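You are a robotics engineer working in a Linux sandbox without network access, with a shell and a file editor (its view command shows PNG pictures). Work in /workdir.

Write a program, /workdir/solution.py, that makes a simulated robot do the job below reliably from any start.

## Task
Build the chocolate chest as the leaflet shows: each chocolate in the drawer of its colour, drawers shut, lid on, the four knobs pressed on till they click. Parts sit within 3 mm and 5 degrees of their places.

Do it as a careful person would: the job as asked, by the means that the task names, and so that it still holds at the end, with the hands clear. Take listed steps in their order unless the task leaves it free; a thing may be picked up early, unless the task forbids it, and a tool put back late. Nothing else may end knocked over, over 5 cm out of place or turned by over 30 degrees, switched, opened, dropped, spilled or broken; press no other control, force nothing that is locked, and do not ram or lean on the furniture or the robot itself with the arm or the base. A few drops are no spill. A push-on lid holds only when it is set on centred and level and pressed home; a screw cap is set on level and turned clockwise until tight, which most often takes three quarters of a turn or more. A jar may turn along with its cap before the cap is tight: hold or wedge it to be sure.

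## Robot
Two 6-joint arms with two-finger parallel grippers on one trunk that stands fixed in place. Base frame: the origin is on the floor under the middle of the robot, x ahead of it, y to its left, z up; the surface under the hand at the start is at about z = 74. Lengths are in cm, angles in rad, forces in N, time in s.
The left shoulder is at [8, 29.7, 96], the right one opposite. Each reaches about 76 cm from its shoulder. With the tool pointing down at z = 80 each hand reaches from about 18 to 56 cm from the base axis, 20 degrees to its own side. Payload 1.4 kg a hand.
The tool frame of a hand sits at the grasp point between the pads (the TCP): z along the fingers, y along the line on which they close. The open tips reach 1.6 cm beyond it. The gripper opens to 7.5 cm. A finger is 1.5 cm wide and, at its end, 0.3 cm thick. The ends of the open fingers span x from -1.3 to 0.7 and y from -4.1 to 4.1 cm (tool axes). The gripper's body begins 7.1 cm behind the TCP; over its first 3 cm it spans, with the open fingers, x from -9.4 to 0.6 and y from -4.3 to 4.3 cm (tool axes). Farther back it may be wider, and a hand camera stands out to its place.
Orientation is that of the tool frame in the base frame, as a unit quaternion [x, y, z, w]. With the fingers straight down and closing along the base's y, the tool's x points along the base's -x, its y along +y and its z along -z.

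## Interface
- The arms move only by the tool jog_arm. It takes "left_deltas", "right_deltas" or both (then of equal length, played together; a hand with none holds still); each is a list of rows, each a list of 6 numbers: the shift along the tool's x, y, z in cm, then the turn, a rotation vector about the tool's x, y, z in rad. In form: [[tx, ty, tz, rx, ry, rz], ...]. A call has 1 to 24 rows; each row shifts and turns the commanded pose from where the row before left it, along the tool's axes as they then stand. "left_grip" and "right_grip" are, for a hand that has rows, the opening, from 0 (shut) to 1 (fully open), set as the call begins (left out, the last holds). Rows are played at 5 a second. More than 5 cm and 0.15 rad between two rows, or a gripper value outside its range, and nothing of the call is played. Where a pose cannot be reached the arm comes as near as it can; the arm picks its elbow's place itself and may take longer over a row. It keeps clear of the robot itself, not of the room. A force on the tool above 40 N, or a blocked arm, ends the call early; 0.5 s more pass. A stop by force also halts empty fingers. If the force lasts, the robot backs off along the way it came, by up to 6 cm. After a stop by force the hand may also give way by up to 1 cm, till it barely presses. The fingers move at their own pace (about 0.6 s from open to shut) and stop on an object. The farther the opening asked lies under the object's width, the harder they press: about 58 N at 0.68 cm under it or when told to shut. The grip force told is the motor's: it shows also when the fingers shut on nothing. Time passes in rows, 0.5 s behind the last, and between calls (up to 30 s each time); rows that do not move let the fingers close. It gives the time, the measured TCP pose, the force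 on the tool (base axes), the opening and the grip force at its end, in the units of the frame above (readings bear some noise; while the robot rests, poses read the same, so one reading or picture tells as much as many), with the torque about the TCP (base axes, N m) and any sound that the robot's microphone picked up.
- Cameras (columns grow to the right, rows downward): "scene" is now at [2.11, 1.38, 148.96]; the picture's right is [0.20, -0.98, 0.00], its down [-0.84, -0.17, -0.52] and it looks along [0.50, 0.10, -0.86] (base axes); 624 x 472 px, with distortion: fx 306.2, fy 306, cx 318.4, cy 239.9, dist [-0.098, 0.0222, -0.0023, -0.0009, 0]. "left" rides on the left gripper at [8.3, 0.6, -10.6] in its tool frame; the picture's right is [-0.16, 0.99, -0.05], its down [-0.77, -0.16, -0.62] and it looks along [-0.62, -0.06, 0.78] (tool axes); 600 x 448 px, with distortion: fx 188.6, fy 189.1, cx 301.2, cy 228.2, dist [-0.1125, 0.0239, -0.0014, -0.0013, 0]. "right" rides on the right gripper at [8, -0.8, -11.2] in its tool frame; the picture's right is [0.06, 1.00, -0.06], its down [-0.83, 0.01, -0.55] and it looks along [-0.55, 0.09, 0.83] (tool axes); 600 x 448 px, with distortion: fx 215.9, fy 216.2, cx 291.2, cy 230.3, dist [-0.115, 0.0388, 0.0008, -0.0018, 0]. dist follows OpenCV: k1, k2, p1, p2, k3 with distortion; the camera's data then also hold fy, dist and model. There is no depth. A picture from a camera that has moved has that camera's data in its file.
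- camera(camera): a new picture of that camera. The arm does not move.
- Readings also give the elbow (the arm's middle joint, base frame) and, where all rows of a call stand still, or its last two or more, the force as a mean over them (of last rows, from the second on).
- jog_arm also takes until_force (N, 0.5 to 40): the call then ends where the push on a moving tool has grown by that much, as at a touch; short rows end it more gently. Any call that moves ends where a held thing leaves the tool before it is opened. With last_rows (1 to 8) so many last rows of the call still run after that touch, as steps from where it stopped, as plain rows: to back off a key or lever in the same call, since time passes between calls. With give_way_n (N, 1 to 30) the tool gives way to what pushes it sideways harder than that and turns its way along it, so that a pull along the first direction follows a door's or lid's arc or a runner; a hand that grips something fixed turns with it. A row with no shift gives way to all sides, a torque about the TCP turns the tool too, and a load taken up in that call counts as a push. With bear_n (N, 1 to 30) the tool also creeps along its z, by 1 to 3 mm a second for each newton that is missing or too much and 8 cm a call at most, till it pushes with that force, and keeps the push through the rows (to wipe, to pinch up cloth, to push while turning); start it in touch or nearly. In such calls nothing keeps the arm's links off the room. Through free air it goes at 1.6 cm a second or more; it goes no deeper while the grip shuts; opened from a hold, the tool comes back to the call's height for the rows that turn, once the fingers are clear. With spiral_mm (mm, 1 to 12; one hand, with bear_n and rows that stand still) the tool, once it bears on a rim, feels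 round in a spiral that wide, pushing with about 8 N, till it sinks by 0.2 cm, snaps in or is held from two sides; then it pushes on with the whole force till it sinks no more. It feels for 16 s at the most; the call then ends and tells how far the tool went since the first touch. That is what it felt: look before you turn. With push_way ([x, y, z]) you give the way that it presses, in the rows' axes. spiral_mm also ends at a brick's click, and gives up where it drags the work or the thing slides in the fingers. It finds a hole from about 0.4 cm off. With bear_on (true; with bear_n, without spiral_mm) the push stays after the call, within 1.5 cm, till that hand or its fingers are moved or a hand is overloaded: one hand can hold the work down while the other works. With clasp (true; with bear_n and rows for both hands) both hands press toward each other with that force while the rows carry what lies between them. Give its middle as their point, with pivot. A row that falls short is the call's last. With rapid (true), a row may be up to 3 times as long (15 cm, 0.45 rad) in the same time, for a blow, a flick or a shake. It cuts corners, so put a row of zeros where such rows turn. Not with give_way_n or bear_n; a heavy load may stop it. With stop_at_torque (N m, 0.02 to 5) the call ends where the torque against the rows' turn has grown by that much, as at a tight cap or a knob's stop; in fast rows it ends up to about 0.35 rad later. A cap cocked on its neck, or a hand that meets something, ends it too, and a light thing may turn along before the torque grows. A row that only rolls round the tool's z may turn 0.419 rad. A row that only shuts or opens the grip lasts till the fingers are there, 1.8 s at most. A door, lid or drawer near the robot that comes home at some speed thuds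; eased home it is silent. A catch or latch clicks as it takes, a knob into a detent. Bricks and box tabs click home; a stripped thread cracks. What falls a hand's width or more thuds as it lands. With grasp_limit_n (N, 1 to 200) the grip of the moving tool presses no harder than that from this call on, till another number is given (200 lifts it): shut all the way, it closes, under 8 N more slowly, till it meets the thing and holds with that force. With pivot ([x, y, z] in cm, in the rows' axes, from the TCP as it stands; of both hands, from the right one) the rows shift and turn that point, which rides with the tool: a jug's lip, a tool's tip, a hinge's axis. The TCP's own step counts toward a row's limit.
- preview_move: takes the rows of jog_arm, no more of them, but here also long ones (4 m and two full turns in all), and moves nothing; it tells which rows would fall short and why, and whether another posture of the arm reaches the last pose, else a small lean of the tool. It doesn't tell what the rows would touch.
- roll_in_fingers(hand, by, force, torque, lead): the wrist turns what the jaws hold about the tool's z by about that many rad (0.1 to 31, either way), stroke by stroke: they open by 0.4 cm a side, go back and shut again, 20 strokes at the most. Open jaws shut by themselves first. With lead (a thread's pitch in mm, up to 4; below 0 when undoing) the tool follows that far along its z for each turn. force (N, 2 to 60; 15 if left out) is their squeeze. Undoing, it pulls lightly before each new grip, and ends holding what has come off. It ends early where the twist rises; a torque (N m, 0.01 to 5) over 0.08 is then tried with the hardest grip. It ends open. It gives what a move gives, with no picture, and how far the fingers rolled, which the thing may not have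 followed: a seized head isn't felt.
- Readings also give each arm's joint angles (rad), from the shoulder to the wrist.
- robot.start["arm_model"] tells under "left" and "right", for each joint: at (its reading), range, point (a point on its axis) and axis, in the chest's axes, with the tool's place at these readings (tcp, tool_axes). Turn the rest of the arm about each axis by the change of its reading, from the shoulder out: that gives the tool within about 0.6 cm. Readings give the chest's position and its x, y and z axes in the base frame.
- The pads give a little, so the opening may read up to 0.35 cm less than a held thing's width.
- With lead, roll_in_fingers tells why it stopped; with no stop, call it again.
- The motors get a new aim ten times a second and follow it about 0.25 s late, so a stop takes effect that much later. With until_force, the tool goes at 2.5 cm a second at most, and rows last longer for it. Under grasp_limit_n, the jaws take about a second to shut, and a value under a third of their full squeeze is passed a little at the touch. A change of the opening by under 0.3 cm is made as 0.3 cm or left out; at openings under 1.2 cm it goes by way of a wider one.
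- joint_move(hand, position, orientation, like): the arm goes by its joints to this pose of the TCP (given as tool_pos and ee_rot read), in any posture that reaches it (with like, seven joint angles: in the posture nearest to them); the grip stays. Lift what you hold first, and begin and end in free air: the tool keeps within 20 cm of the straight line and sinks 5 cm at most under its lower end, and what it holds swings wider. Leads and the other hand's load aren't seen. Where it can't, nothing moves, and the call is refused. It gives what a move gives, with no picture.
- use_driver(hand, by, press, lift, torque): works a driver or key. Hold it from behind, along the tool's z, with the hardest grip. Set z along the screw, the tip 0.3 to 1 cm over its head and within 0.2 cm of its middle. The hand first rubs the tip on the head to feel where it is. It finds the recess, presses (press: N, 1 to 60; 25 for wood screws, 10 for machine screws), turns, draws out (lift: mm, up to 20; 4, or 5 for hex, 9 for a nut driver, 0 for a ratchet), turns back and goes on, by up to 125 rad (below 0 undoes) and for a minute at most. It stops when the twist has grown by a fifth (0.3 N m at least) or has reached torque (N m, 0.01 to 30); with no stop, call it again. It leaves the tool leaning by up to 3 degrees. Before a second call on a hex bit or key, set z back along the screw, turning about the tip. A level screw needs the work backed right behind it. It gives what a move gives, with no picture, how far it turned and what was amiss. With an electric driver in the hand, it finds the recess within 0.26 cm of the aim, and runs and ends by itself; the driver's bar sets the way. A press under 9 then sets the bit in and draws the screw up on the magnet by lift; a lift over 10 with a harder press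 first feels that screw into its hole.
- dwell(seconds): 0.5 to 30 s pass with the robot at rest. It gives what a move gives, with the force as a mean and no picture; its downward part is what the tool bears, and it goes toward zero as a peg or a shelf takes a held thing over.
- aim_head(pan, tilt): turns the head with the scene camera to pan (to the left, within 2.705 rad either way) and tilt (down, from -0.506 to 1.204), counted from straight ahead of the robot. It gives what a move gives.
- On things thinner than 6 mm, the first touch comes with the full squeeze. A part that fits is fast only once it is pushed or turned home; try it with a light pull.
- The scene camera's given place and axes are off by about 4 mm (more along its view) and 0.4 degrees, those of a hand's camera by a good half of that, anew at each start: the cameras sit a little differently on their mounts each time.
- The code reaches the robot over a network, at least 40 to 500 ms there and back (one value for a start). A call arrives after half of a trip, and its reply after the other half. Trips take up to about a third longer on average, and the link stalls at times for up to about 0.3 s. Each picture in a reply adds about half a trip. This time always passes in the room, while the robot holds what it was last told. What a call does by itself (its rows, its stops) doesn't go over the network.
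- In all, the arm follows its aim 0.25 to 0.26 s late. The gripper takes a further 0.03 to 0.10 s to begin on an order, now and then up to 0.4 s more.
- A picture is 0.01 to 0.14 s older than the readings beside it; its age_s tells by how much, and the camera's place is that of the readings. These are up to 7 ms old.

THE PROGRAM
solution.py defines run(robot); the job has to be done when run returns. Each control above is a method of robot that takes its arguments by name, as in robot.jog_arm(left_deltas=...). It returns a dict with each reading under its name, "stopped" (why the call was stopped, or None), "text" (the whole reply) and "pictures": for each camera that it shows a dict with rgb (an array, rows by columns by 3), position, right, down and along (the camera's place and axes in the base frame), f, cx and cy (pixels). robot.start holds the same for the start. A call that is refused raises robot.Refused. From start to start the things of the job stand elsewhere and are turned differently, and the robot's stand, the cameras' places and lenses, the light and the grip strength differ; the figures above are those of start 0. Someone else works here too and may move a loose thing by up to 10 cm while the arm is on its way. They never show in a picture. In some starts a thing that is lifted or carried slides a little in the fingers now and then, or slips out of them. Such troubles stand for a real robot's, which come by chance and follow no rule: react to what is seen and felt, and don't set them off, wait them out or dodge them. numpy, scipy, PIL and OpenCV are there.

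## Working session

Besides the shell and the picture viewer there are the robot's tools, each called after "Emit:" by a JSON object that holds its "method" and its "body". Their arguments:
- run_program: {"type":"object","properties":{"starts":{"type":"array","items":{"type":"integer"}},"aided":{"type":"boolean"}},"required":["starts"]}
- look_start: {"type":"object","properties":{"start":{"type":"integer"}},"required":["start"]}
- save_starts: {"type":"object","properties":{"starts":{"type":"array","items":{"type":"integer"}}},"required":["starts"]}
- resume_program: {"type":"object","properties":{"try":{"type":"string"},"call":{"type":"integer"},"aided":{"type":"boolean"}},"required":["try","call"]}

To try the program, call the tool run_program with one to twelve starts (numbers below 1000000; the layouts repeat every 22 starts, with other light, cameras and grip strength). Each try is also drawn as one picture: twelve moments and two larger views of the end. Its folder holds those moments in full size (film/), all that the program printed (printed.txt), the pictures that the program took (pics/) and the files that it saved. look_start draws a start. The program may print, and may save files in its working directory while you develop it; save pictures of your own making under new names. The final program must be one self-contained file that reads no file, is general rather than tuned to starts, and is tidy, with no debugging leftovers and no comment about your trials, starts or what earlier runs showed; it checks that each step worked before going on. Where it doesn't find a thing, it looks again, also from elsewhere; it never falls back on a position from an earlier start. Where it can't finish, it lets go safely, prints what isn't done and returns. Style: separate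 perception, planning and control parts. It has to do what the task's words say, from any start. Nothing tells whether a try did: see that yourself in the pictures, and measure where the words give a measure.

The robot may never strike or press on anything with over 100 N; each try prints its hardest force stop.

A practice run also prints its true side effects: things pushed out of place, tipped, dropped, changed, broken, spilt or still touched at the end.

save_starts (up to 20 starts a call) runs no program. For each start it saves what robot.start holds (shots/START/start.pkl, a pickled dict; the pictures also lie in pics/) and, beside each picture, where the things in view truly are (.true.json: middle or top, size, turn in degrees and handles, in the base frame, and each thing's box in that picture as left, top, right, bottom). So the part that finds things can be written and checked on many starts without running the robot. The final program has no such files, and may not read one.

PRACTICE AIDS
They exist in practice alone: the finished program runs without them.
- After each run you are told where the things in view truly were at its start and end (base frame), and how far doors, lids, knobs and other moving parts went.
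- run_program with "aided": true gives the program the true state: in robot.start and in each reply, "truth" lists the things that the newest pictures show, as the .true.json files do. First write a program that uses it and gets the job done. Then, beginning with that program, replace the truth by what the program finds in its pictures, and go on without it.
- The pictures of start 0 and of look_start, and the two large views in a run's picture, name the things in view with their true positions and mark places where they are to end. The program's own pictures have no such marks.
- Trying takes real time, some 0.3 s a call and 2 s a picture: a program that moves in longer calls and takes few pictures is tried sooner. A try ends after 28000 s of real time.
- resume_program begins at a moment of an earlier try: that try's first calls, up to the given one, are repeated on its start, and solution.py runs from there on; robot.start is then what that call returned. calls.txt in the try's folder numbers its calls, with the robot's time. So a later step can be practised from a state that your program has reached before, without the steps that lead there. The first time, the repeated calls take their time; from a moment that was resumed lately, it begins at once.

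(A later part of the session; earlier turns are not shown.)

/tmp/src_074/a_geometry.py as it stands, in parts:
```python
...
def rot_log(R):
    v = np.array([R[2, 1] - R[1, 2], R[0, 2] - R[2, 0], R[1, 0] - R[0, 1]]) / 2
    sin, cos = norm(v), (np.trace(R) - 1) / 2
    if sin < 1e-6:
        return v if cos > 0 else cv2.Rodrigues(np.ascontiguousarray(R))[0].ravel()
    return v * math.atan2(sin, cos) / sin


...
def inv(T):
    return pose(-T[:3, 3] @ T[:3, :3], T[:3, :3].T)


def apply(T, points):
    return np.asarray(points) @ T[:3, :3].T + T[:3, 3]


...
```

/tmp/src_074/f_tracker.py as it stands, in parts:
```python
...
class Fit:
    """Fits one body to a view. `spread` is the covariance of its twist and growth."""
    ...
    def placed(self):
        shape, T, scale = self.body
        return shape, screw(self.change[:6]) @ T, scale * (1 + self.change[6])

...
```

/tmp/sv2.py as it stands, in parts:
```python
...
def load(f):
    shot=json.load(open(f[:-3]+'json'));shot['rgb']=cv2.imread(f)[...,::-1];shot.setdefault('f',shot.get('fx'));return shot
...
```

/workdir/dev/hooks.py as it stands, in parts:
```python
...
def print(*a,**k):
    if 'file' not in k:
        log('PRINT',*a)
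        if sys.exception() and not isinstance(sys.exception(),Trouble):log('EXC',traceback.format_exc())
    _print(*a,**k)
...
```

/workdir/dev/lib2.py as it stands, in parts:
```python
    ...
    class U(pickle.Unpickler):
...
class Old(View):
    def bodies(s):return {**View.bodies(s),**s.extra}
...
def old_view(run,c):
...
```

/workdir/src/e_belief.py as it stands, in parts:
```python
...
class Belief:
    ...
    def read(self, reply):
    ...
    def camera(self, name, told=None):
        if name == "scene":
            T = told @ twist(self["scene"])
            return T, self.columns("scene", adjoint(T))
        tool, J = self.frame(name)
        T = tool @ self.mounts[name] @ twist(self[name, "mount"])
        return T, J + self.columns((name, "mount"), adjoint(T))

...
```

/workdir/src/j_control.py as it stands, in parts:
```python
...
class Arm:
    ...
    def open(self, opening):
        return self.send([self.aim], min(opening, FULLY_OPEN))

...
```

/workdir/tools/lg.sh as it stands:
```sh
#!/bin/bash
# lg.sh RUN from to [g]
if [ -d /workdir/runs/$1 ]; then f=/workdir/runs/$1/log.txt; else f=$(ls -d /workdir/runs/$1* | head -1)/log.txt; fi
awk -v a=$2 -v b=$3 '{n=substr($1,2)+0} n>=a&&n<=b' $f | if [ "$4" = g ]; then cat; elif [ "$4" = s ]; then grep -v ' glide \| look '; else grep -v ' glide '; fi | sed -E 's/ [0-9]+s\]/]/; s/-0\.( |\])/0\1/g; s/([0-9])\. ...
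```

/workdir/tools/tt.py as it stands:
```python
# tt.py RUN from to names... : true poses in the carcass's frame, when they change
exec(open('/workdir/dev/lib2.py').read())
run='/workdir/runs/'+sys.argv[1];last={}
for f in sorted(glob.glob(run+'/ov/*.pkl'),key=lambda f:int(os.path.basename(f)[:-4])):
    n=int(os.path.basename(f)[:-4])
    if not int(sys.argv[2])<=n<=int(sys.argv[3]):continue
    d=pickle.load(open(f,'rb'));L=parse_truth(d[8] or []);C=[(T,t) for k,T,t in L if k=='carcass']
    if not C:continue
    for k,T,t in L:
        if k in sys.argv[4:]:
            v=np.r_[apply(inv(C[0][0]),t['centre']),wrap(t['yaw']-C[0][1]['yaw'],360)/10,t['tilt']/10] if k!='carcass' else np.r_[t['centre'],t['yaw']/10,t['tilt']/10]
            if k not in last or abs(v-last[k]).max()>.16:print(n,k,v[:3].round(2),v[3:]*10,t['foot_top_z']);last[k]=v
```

```bash
cd /workdir && tools/lg.sh 075_start1028 250 260 g | cut -c1-170; python3 tools/ov.py 075_start1028 2.2 170 3 255 259 259r 281 283 285r; cp /tmp/ov.png /tmp/ov1.png; python3 tools/tt.py 075_start1028 240 297 divider "blue drawer" | cut -c1-140 | head -16
```

```text
[250] glide l nudge left [-0.9 0.2 0.3 0 -1.4 0.7] aim-q [-3 1 -2 17 0 5] way [0 0 0 1 0 1] dq [1 -3 -20 47 2 9] q2 0.94
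[251] glide l nudge left [2.2 0.1 0.4 0 -0.7 0.6] aim-q [-2 -3 1 9 -1 1] way [0 0 0 1 0 0] dq [1 -5 -19 37 2 9] q2 0.94
[252] look l [-0.5 0.3 0.5 0 -0.3 0.1] 6 | blue drawer 1 0.78 0.98 1.00 [0 0.2 -0.1 0 0 0] | carcass 1 0.59 0.83 0.41 [0.2 0.5 0 0 0 -0.4]
[253] glide l nudge left [0.1 1.9 0.6 -0.3 -0.6 0.3] aim-q [-2 -1 -9 11 2 11] way [1 0 -1 1 0 1] dq [-6 -4 -8 24 -1 5] q2 0.92
[254] glide l nudge left [1 -0.2 0.5 0 -0.4 0.1] aim-q [-7 -1 0 8 2 9] way [-1 0 0 1 0 1] dq [3 -3 -8 19 1 0] q2 0.92
[255] look l [0.2 0 -0.1 0 0.1 0] 6 | blue drawer 1 0.75 0.98 1.00 [0 0.1 0 0 0 0] | carcass 1 0.70 0.84 0.40 [0.1 0.1 0 0 0 -0.1]
[255] STEER blue drawer [-7.3 0.5] True [-0.4 -0.5 -0.6] [-0.2 -0.4 -1.1] F [0 0 0]
[256] glide l True left [6.3 -1.5 -0.3 0.2 0.8 -0.3] aim-q [-5 5 -19 7 0 6] way [-1 1 -1 1 0 1] dq [3 -5 -9 -2 3 -4] q2 0.86
[257] look l [-0.4 -0.2 -0.5 0.1 -0.1 0] 6 | blue drawer 1 0.72 0.99 0.99 [0 0.7 0.5 1.4 0 0] | carcass 1 0.64 0.79 0.42 [-0.1 0.6 0 0 0 0]
[258] glide l True left [6.7 -1.3 -0.5 0.4 1.1 -0.3] aim-q [2 -15 -17 -1 2 -3] way [1 -1 -1 1 0 -1] dq [-3 -3 -6 -10 8 -1] q2 0.83
[259] look l [-0.4 0 0.1 0 -0.1 0] 7 | blue drawer 1 0.75 0.99 0.99 [0 0.2 0.2 0.4 0 0] | carcass 1 0.70 0.78 0.40 [-0.1 0.5 0 0 0 0.1]
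[259] STEER blue drawer [-5.8 0.45] False [2.3 -6 -5.3] [2 -6.2 -4] F [-1 1 0]
[260] glide l True left [3.1 -0.3 -0.3 0.1 0.6 -0.1] aim-q [0 -13 9 -1 0 -1] way [1 -1 1 1 0 -1] dq [-3 -1 -1 -9 2 1] q2 0.92
241 divider [0.   0.28 2.6 ] [0. 0.] [75.3, 78.7]
241 blue drawer [-22.32 -14.74   4.1 ] [57. 91.] [76.8, 80.2]
246 blue drawer [-3.33 -8.22  3.7 ] [ 0. 90.] [76.4, 79.7]
252 blue drawer [-2.68 -7.73  2.8 ] [-1. 91.] [75.6, 78.9]
257 blue drawer [-2.67 -7.03  2.5 ] [-1. 91.] [75.2, 78.6]
261 blue drawer [-2.85 -9.14  3.3 ] [-1. 90.] [76.1, 79.3]
264 blue drawer [-2.83 -8.01  3.  ] [-1. 90.] [75.7, 79.0]
266 blue drawer [-2.81 -7.02  2.7 ] [ 0. 90.] [75.4, 78.8]
270 blue drawer [-2.64 -9.36  3.  ] [ 0. 89.] [75.7, 79.1]
272 blue drawer [-2.82 -7.73  3.  ] [ 0. 90.] [75.7, 79.1]
274 blue drawer [-2.67 -7.03  2.7 ] [ 0. 89.] [75.4, 78.8]
278 blue drawer [-2.47 -9.12  3.3 ] [ 1. 90.] [76.1, 79.4]
281 blue drawer [-2.76 -7.99  3.1 ] [ 1. 91.] [75.9, 79.2]
283 blue drawer [-2.55 -6.65  2.9 ] [ 1. 93.] [75.5, 79.1]
285 blue drawer [-2.69 -6.79  2.8 ] [ 1. 95.] [75.2, 79.1]
287 blue drawer [-2.9 -8.7  3.4] [ 0. 91.] [76.1, 79.5]
```

View /tmp/ov1.png

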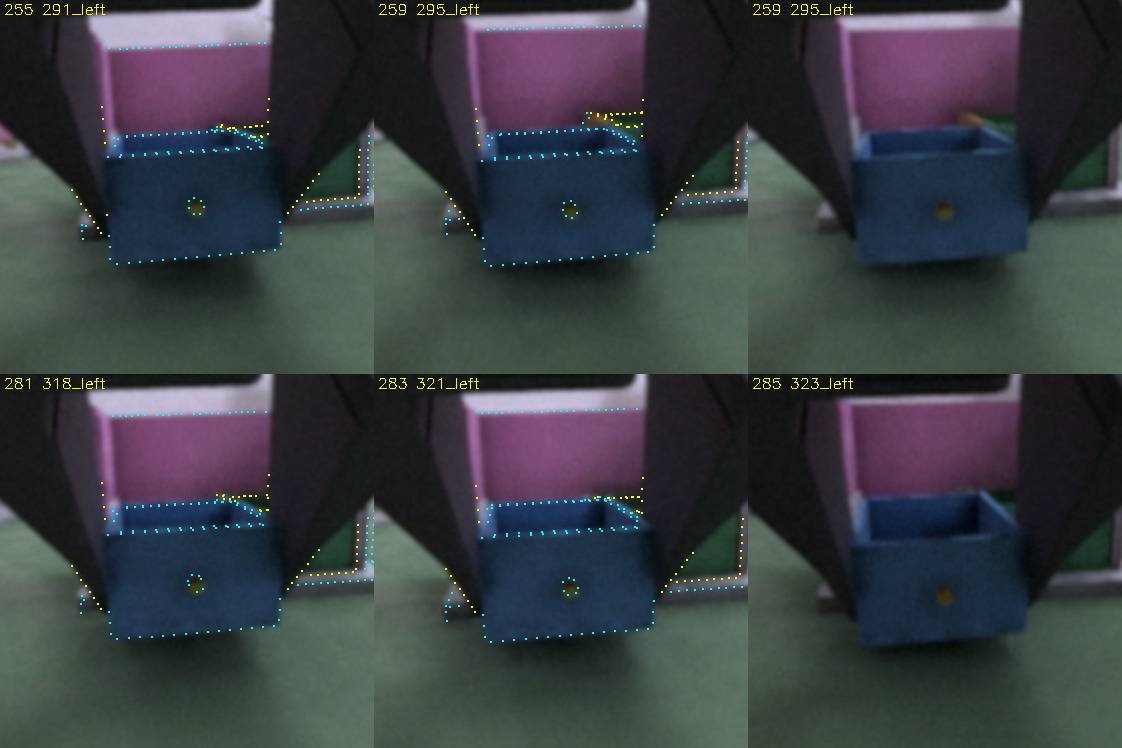

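```bash
cd /workdir && grep -n "def old_view" -A16 dev/lib2.py | cut -c1-220; cat > /tmp/df.py <<'E'
exec(open('/workdir/dev/lib2.py').read())
run=sys.argv[1]
for c in map(int,sys.argv[2:]):
    v=old_view(run,c);pl=v.bodies();k=[k for k in pl if isinstance(k,Part) and k.kind=='carcass'][0];body=pl.pop(k);others=list(pl.values())
    out=[]
    for s in (0.004,0.02):
        f=Fit(v,body,others,np.diag(np.array([.5,.5,.5,s,s,s,0])**2));U=inv(body[1])@f.placed()[1];p=np.array([-3.1,-3.4,2])
        out.append('%.2f %s %s'%(f.support,((apply(U,p)-p)*10).round(1),(rot_log(U[:3,:3])*57).round(1)))
    print(c,*out)
E
python3 /tmp/df.py 075_start1028 225 246 247 252 255 264 272 281; tools/lg.sh 075_start1028 225 247 | grep "carcass" | cut -c1-190;  python3 tools/tt.py 075_start1030 560 620 shelf "purple drawer" | cut -c1-140 | tail -8; tools/lg.sh 075_start1030 569 583 g | cut -c1-150
```

```text
42:def old_view(run,c):
43-    global _ST
44-    run='/workdir/runs/'+run;d=pickle.load(open(run+'/ov/%03d.pkl'%c,'rb'));cam,gain,told,mat,gap,items,sm,C,truth=d
45-    f=min([f for f,p in _index(run) if cam in os.path.basename(f) and norm(p-told[:3,3])<0.05],key=lambda f:abs(int(cv2.imread(f[:-4]+'png').sum(dtype='i8'))-sm))
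46-    shot=json.load(open(f));shot['rgb']=cv2.imread(f[:-4]+'png')[...,::-1];shot.setdefault('f',shot.get('fx'))
47-    if (run,cam) not in _LENS:_LENS[run,cam]=Lens(shot)
48-    L=_LENS[run,cam];L.gain=gain
49-    _ST=_ST or pickle.load(open('/workdir/shots/0/start.pkl','rb'));B=Belief(_ST)
50-    for h in HANDS:B.arms[h].q=PARKED[h]
51-    B['table'][0]=(C@mat)[2,3]-MAT;B.loosen('table',[0.02],0);B.loosen('scale',[0.002],0);B.loosen('scene',[.08]*3+[.003]*3,0)
52-    v=Old(B,'scene',L,shot);v.told=C;v.extra={};v.P={};v.cam=cam;v.truth=parse_truth(truth or []);v.was={}
53-    for k,T,s,good,fitted,foc in items:
54-        if isinstance(k,str):v.extra['own']=(gripper_shape(round(max(gap,0)*50)/50),T,1);continue
55-        B['scale'][0]=s;p=B.add_part(*k);B.put(p,None,shifted(C@T,-Z*B.table),ON_TABLE*.05);n=p.name
56-        while n in v.P:n+='+'
57-        v.P[n]=p;v.was[p]=(good,fitted,foc)
58-    return v
225 0.76 [-0.   0.1  0.1] [-0. -0.  0.] 0.71 [-0.   0.1  0.2] [-0.1 -0.   0. ]
246 0.51 [ 5.6 -0.4  0.1] [ 0.  0. -0.] 0.72 [ 4.4  6.3 -0.5] [ 0.9  1.  -0.1]
247 0.64 [ 0.  -0.7  0.1] [ 0.  0. -0.] 0.72 [ 4.5  6.  -0.5] [ 0.9  0.9 -0.2]
252 0.67 [ 1.6  0.4 -0. ] [-0.  0. -0.] 0.65 [-0.   0.3  0. ] [-0.1  0.1 -0.1]
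255 0.63 [ 5.8  0.3 -0.1] [ 0.  0. -0.] 0.74 [ 4.6  7.4 -0.5] [ 1.   0.9 -0.1]
264 0.70 [ 0.2  1.4 -0. ] [-0. -0.  0.] 0.67 [-0.4  0.3  0.1] [-0.1 -0.1  0.2]
272 0.52 [6.7 0.4 0. ] [-0.   0.  -0.1] 0.68 [0.9 1.6 0.2] [-0.   0.3 -0.2]
281 0.71 [ 0.4  1.7 -0.2] [-0.  0. -0.] 0.66 [-0.5  0.7  0.6] [-0.6  0.3 -0.2]
[225] look l [-0.1 -0.1 0.5 -0.1 0 0] 7 | green drawer 1 0.76 0.87 1.00 [-0.2 0.8 0 0.1 0 0] | carcass 1 0.73 0.86 0.75 [0 0 0 0 0 0]
[246] look l [1.1 -0.2 -0.7 0.1 0.3 0] 7 | carcass 1 0.63 0.82 0.37 [1.8 -1.3 0 0 0 0.4] | blue drawer 1 0.93 0.98 1.00 [0 0.2 -0.1 -0.1 0 0]
[247] look l [0.1 0 0 0 0 0] 7 | blue drawer 1 0.93 0.97 1.00 [0 0.2 0 0.1 0 0] | carcass 1 0.63 0.82 0.38 [0 -0.2 0 0 0 0]
560 purple drawer [-3.49 -7.83  7.  ] [-1. 90.] [79.8, 83.3]
565 purple drawer [-3.46 -6.27  7.  ] [-1. 91.] [79.8, 83.4]
567 purple drawer [-3.41 -4.99  6.8 ] [-1. 91.] [79.6, 83.2]
569 shelf [-0.02  0.28  6.5 ] [179.   0.] [79.1, 83.1]
569 purple drawer [-3.45 -2.3   6.6 ] [-1. 91.] [79.3, 83.0]
583 shelf [-0.1   0.35  6.5 ] [-180.    0.] [79.1, 83.1]
583 purple drawer [-3.48 -7.05  3.4 ] [  0. 131.] [74.2, 81.8]
612 purple drawer [-3.42 -7.18  5.8 ] [  0. 130.] [76.6, 84.2]
[569] look l [0.1 -0.1 -0.1 0 0 0] 4 | purple drawer 1 0.93 0.98 0.99 [0 0 0 0 0 0] | carcass 1 0.87 0.82 0.65 [0 0 0 0 0 0]
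[569] STEER purple drawer [-1.95 0.05] True [-1.1 0.1 0.7] [-1.4 -0.1 0.6] F [-1 0 0]
[571] glide l True left [-1 0.3 -0.2 -0.1 0 0.2] aim-q [4 -12 -6 13 3 -4] way [1 -1 0 1 0 -1] dq [-1 1 4 -4 -3 4] q2 0.48
[572] look l [-0.2 0.2 0 0 0 0] 4 | purple drawer 1 0.95 0.97 1.00 [-1 0.1 1.5 0.4 -0.1 -0.5] | carcass 1 0.80 0.81 0.72 [0 0 0 0 0 0]
[572] INSERTED purple drawer [-1 -20.3 1.5 0.4 -0.1 -0.5]
[577] glide l True left [2.5 1.1 -0.4 0 0.7 -0.3] aim-q [-4 9 -10 -4 -1 5] way [-1 1 -1 1 0 1] dq [-1 -2 4 -15 0 -1] q2 0.57
[578] glide l True left [0 1 -1 -0.9 0.1 0.3] aim-q [3 -9 -19 13 1 -3] way [1 -1 -1 1 0 -1] dq [2 6 -3 0 -18 2] q2 0.71
[583] look l [0 0.1 -0.1 0 0 0] 4 | purple drawer 0 0.18 0.25 1.00 [0 0 0 0 0 0] | carcass 1 0.63 0.72 0.71 [0 0 0 0 0 0]
[583] LOOKAT [42 -2 81]
```

```bash
cd /workdir && grep -n "PAD_POINT =" src/*.py; sed -n 569,584p runs/075_start1030/calls.txt | tr '\n' ';'; echo; grep -n "def route" -A42 src/h_planning.py; python3 - <<'E'
import pickle
for c in (225,230,241,246,255):
    d=pickle.load(open('/workdir/runs/075_start1028/ov/%03d.pkl'%c,'rb'))
    print(c,[str(t)[:150] for t in d[-1] if 'carcass' in str(t)][:1])
E
```

```text
src/h_planning.py:100:PAD_POINT = np.array([-0.1, PAD_MIDDLE, 0.85])
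569 1036.0 s camera;570 1037.9 s jog_arm;571 1039.8 s jog_arm;572 1040.3 s camera;573 1041.9 s joint_move;574 1043.7 s jog_arm;575 1045.4 s jog_arm;576 1047.0 s jog_arm;577 1050.2 s jog_arm;578 1052.6 s jog_arm;579 1053.7 s joint_move;580 1055.6 s jog_arm;581 1058.2 s jog_arm;582 1059.9 s jog_arm;583 1060.4 s camera;584 1062.9 s jog_arm;
56:    def route(self, start, goal, gap, load=()):
57-        """Postures to pass through, by straight moves of the joints."""
58-        ends = [self.clearance(q, gap, load) for q in (start, goal)]
59-        tools = [forward(self.hand, q) for q in (start, goal)]
60-        best, best_excess = None, -np.inf
61-        for level in (None, 8, 12, 16, 21, 27):
62-            way = [start, goal]
63-            if level:
64-                way[1:1] = [self.raised(q, max(self.belief.table + level - T[2, 3], 0))
65-                            for q, T in zip(way, tools)]
66-            excess = np.inf
67-            for a, b in zip(way, way[1:]):
68-                for q in np.linspace(a, b, int(abs(b - a) @ JOINT_LEVERS / 2.5) + 2)[1:]:
69-                    place = forward(self.hand, q)[:3, 3]
70-                    needed = min(1.4, *(end - 0.15 + 0.12 * norm(place - T[:3, 3])
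71-                                        for end, T in zip(ends, tools)))
72-                    excess = min(excess, self.clearance(q, gap, load) - needed)
73-                    if excess < best_excess:
74-                        break
75-            if excess >= 0:
76-                return way[1:]
77-            if excess > best_excess:
78-                best, best_excess = way[1:], excess
79-        return best
80-
81-
82-JOINT_LEVERS = np.array([45, 35, 30, 20, 15, 8])
83-
84-
85-def posture_cost(q):
86-    """Grows toward the joints' limits, a stretched elbow and a wrist bent far aside."""
87-    return (max(0, 0.3 - joint_room(q)) * 6 + max(0, -0.3 - q[2]) ** 2 * 4
88-            + max(0, abs(q[4]) - 0.7) * 3 + 0.1 * abs(q[5]))
89-
90-
91-def posture(belief, hand, T, margin=0.05):
92-    q = belief.motors_for(hand, T, margin)
93-    return q if q is not None and q[2] > -1.2 + margin and abs(q[4]) < 1.3 else None
94-
95-
96-# =============================================================================
97-# Planning 2: grasps, and ways to get a part from one grasp to another
98-# =============================================================================
225 ["{'name': 'chest carcass', 'centre': [41.6, -2.6, 78.9], 'size': [14.9, 9.2, 9.0], 'yaw': -132.0, 'tilt': 0, 'foot_top_z': [74.4, 83.4]}"]
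230 ["{'name': 'chest carcass', 'centre': [41.8, -2.2, 78.9], 'size': [14.9, 9.2, 9.0], 'yaw': -134.0, 'tilt': 0, 'foot_top_z': [74.4, 83.4]}"]
241 ["{'name': 'chest carcass', 'centre': [41.8, -2.2, 78.9], 'size': [14.9, 9.2, 9.0], 'yaw': -134.0, 'tilt': 0, 'foot_top_z': [74.4, 83.4]}"]
246 ["{'name': 'chest carcass', 'centre': [41.8, -2.2, 78.9], 'size': [14.9, 9.2, 9.0], 'yaw': -134.0, 'tilt': 0, 'foot_top_z': [74.4, 83.4]}"]
255 ["{'name': 'chest carcass', 'centre': [41.8, -2.2, 78.9], 'size': [14.9, 9.2, 9.0], 'yaw': -134.0, 'tilt': 0, 'foot_top_z': [74.4, 83.4]}"]
```

```bash
cd /workdir && grep -n "shut_lightly\|is_frail" src/*.py | cut -c1-120; sed -n 219,231p runs/075_start1028/calls.txt | tr '\n' ';'; echo; tools/lg.sh 075_start1028 217 230 g | cut -c1-160; sed -n 1,55p src/h_planning.py
```

```text
src/j_control.py:169:    def shut_lightly(self, width):
src/k_skills.py:160:def is_frail(part, grasp):
src/k_skills.py:223:        if is_frail(part, grasp):
src/k_skills.py:224:            caught = arm.shut_lightly(width)
src/k_skills.py:259:        width, light = arm.grasp.width * self.belief.scale, is_frail(part, arm.grasp)
219 348.9 s jog_arm;220 351.0 s jog_arm;221 351.9 s joint_move;222 353.3 s jog_arm;223 355.6 s jog_arm;224 356.9 s jog_arm;225 357.1 s camera;226 358.2 s jog_arm;227 359.3 s joint_move;228 364.8 s jog_arm;229 366.5 s jog_arm;230 366.7 s camera;231 367.9 s joint_move;
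[218] glide l nudge left [-0.2 0 0.8 0 0 -0.2] aim-q [-4 8 -2 9 -2 3] way [-1 1 0 1 0 1] dq [2 -4 2 1 -1 -3] q2 0.83
[219] glide l True left [0.7 1.2 -1.5 -0.6 0.3 -0.1] aim-q [3 15 -12 -3 -1 -6] way [1 1 -1 1 0 -1] dq [-1 5 -2 -9 -11 -3] q2 0.66
[220] glide l True left [0.1 1.4 -0.5 0 -0.3 -0.2] aim-q [-9 -11 1 17 4 6] way [-1 -1 1 1 0 1] dq [-2 4 -9 11 2 0] q2 0.84
[225] look l [-0.1 -0.1 0.5 -0.1 0 0] 7 | green drawer 1 0.76 0.87 1.00 [-0.2 0.8 0 0.1 0 0] | carcass 1 0.73 0.86 0.75 [0 0 0 0 0 0]
[225] SHUT green drawer [-0.2 0.8 0 0.1 0 0]
[225] TRUE green drawer [0.1 0.1 0.9] 90
[226] CHECKPOINT 1
[230] SURVEY missing [] wall [-0.02 -1 0 55.8] off []
[230] PICK blue drawer left sides [0 -2.8 1.7] 42 0 at [46.9 24.6 0] -76 up [0 0 1]


# =============================================================================
# Planning 1: room for the arms
# =============================================================================

PARKED = {hand: np.array([0.65 * side, -0.75, 0.15, -0.2, 0, 0]) for hand, side in zip(HANDS, (1, -1))}
FULLY_OPEN = 7.5


class Room:
    """What one arm has to keep clear of. `moved` gives other poses for parts, or None for gone."""

    def __init__(self, belief, hand, moved=None, with_other_arm=True):
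        self.belief, self.hand = belief, hand
        poses = {part: belief.pose(part) for part in belief.located()}
        for part, T in (moved or {}).items():
            for kin in belief.family(part):
                poses[kin] = None if T is None else T @ inv(belief.pose(part)) @ belief.pose(kin)
        self.bodies = [(part.shape, T, belief.scale) for part, T in poses.items() if T is not None]
        self.bodies += [MOUNTING_BOARD] + belief.robot_bodies(other(hand)) * with_other_arm
        self.middles = np.array([apply(T, shape.middle * k) for shape, T, k in self.bodies])
        self.radii = np.array([shape.radius * k for shape, _, k in self.bodies])
        self.bounds = np.array([[0, 0, 1, -belief.table], *belief.walls])

    def around(self, body, limit, table=True):
        shape, T, scale = body
        if table:
            planes = self.bounds @ T
            limit = min(limit, (shape.skin @ planes[:, :3].T * scale + planes[:, 3]).min())
        apart = norm(self.middles - apply(T, shape.middle * scale), axis=1) - self.radii
        for index in np.nonzero(apart < shape.radius * scale + limit)[0]:
            limit = gap_between(body, self.bodies[index], limit)
        return limit

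    def clearance(self, q, gap, load=(), limit=1.5):
        """Room round the arm at motor angles q; camera and links need more than the fingers."""
        bodies = self.belief.robot_bodies(self.hand, q, gap)
        carried = [((shape, bodies[0][1] @ local, self.belief.scale), 0) for shape, local in load]
        for body, extra in [*zip(bodies[:2] + bodies[-2:], (0, 0.2, 0, 0.5)), *carried]:
            limit = self.around(body, limit + extra) - extra
            if limit < 0:
                break
        return limit

    def raised(self, q, height):
        """A posture with the tool higher up, leaning ahead if the arm is too short otherwise."""
        T = forward(self.hand, q)
        for lean in (0, 0.15, 0.3, 0.5):
            R = rot_exp(-lean * rot_z(q[0])[:, 1]) @ T[:3, :3]
            higher = inverse(self.hand, pose(T[:3, 3] + Z * height, R), 0.02)
            if higher is not None and higher[2] > -1.1:
                return higher
        return q - np.eye(6)[1] * height / 40
```

```bash
cd /workdir && python3 tools/ov.py 075_start1030 1.5 240 3 572 583 585r
```

```text
(no output)
```

View /tmp/ov.png

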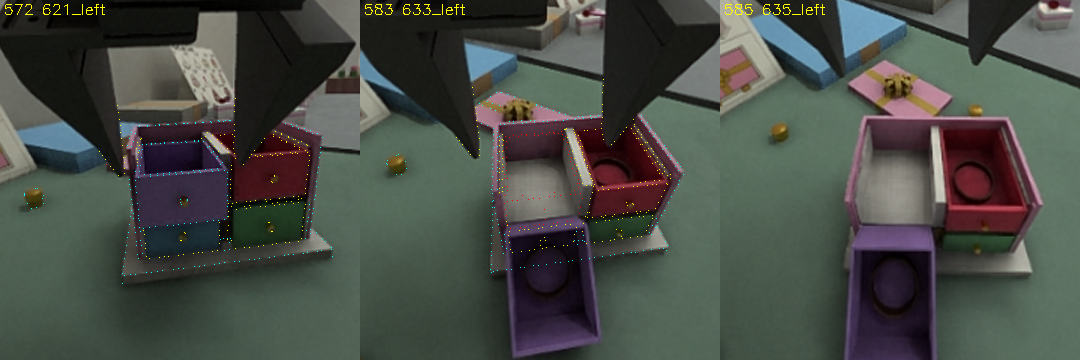

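```bash
cd /workdir && cat > solution.py <<'E'
def run(robot):
    s=robot.start;print(s['left_tool_pos'],s['left_finger_gap'],s['left_grasp_force'])
    r=robot.camera(camera='left')
    print([(t['centre'],t['tilt']) for t in r['truth'] if t['name']=='purple paper drawer'])
    raise SystemError('probe')
E
```

```text
(no output)
```

Emit:
{"method": "resume_program", "body": {"try": "075_start1030", "call": 576, "aided": true}}

```text
start 1030: the program crashed; ended at 1048 s after 1 calls; force stops 0; side effects: purple drawer is still touched; picture: runs/081_start1030/film.png
truly, at the start (base frame, cm): chest carcass middle [56.4, 19.1, 79.3], turned -111.0 degrees; gold divider middle [49.4, 55.2, 77.0], turned 3.0 degrees; white shelf insert middle [31.8, 56.9, 76.6], turned 154.0 degrees; gold bow lid middle [52.2, -0.7, 76.2], turned -102.0 degrees; blue paper drawer middle [30.3, 43.1, 76.3], turned -82.0 degrees; blue foil chocolate middle [19.8, -0.6, 75.8], turned -30.0 degrees; green paper drawer middle [54.6, 44.2, 76.3], turned -118.0 degrees; green foil chocolate middle [41.8, 22.7, 75.8], turned -90.0 degrees; purple paper drawer middle [30.3, 31.1, 76.3], turned 60.0 degrees; purple foil chocolate middle [31.6, 9.5, 75.8], turned -27.0 degrees; red paper drawer middle [54.8, 32.8, 76.3], turned 102.0 degrees; red foil chocolate middle [39.2, 2.1, 75.8], turned 26.0 degrees; gold drawer knob middle [40.7, 12.1, 75.5], turned 164.0 degrees; gold drawer knob middle [25.4, 8.3, 75.5], turned 146.0 degrees; gold drawer knob middle [43.5, -17.7, 75.5], turned 149.0 degrees; gold drawer knob middle [60.7, 1.7, 75.5], turned 66.0 degrees
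truly, at the end (base frame, cm): chest carcass middle [40.5, -4.2, 79.3], turned -139.0 degrees; gold divider middle [40.7, -4.4, 77.3], turned -139.0 degrees; white shelf insert middle [40.7, -4.4, 81.1], turned 40.0 degrees; gold bow lid middle [54.7, -13.9, 76.2], turned -179.0 degrees; blue paper drawer middle [43.0, -1.8, 77.2], turned -140.0 degrees; green paper drawer middle [37.9, -6.1, 77.2], turned -140.0 degrees; green foil chocolate middle [38.1, -6.2, 76.9], turned -50.0 degrees; purple paper drawer middle [40.8, 0.5, 81.2], turned -138.0 degrees; purple foil chocolate middle [34.4, 18.1, 75.8], turned -28.0 degrees; red paper drawer middle [37.9, -6.2, 81.1], turned -139.0 degrees; red foil chocolate middle [26.3, 17.8, 75.8], turned 51.0 degrees; gold drawer knob middle [46.5, 14.0, 75.5], turned 166.0 degrees; gold drawer knob middle [25.4, 8.3, 75.5], turned 146.0 degrees; gold drawer knob middle [43.5, -17.7, 75.5], turned 149.0 degrees; gold drawer knob middle [60.7, 1.7, 75.5], turned 66.0 degrees; leaflet middle [78.0, 16.5, 87.0], turned -82.0 degrees
[37.71, 4.12, 81.96] 2.74 0.1
[([40.8, 0.5, 81.2], 121)]
Traceback (most recent call last):
  File "solution.py", line 5, in run
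    raise SystemError('probe')
SystemError: probe
```

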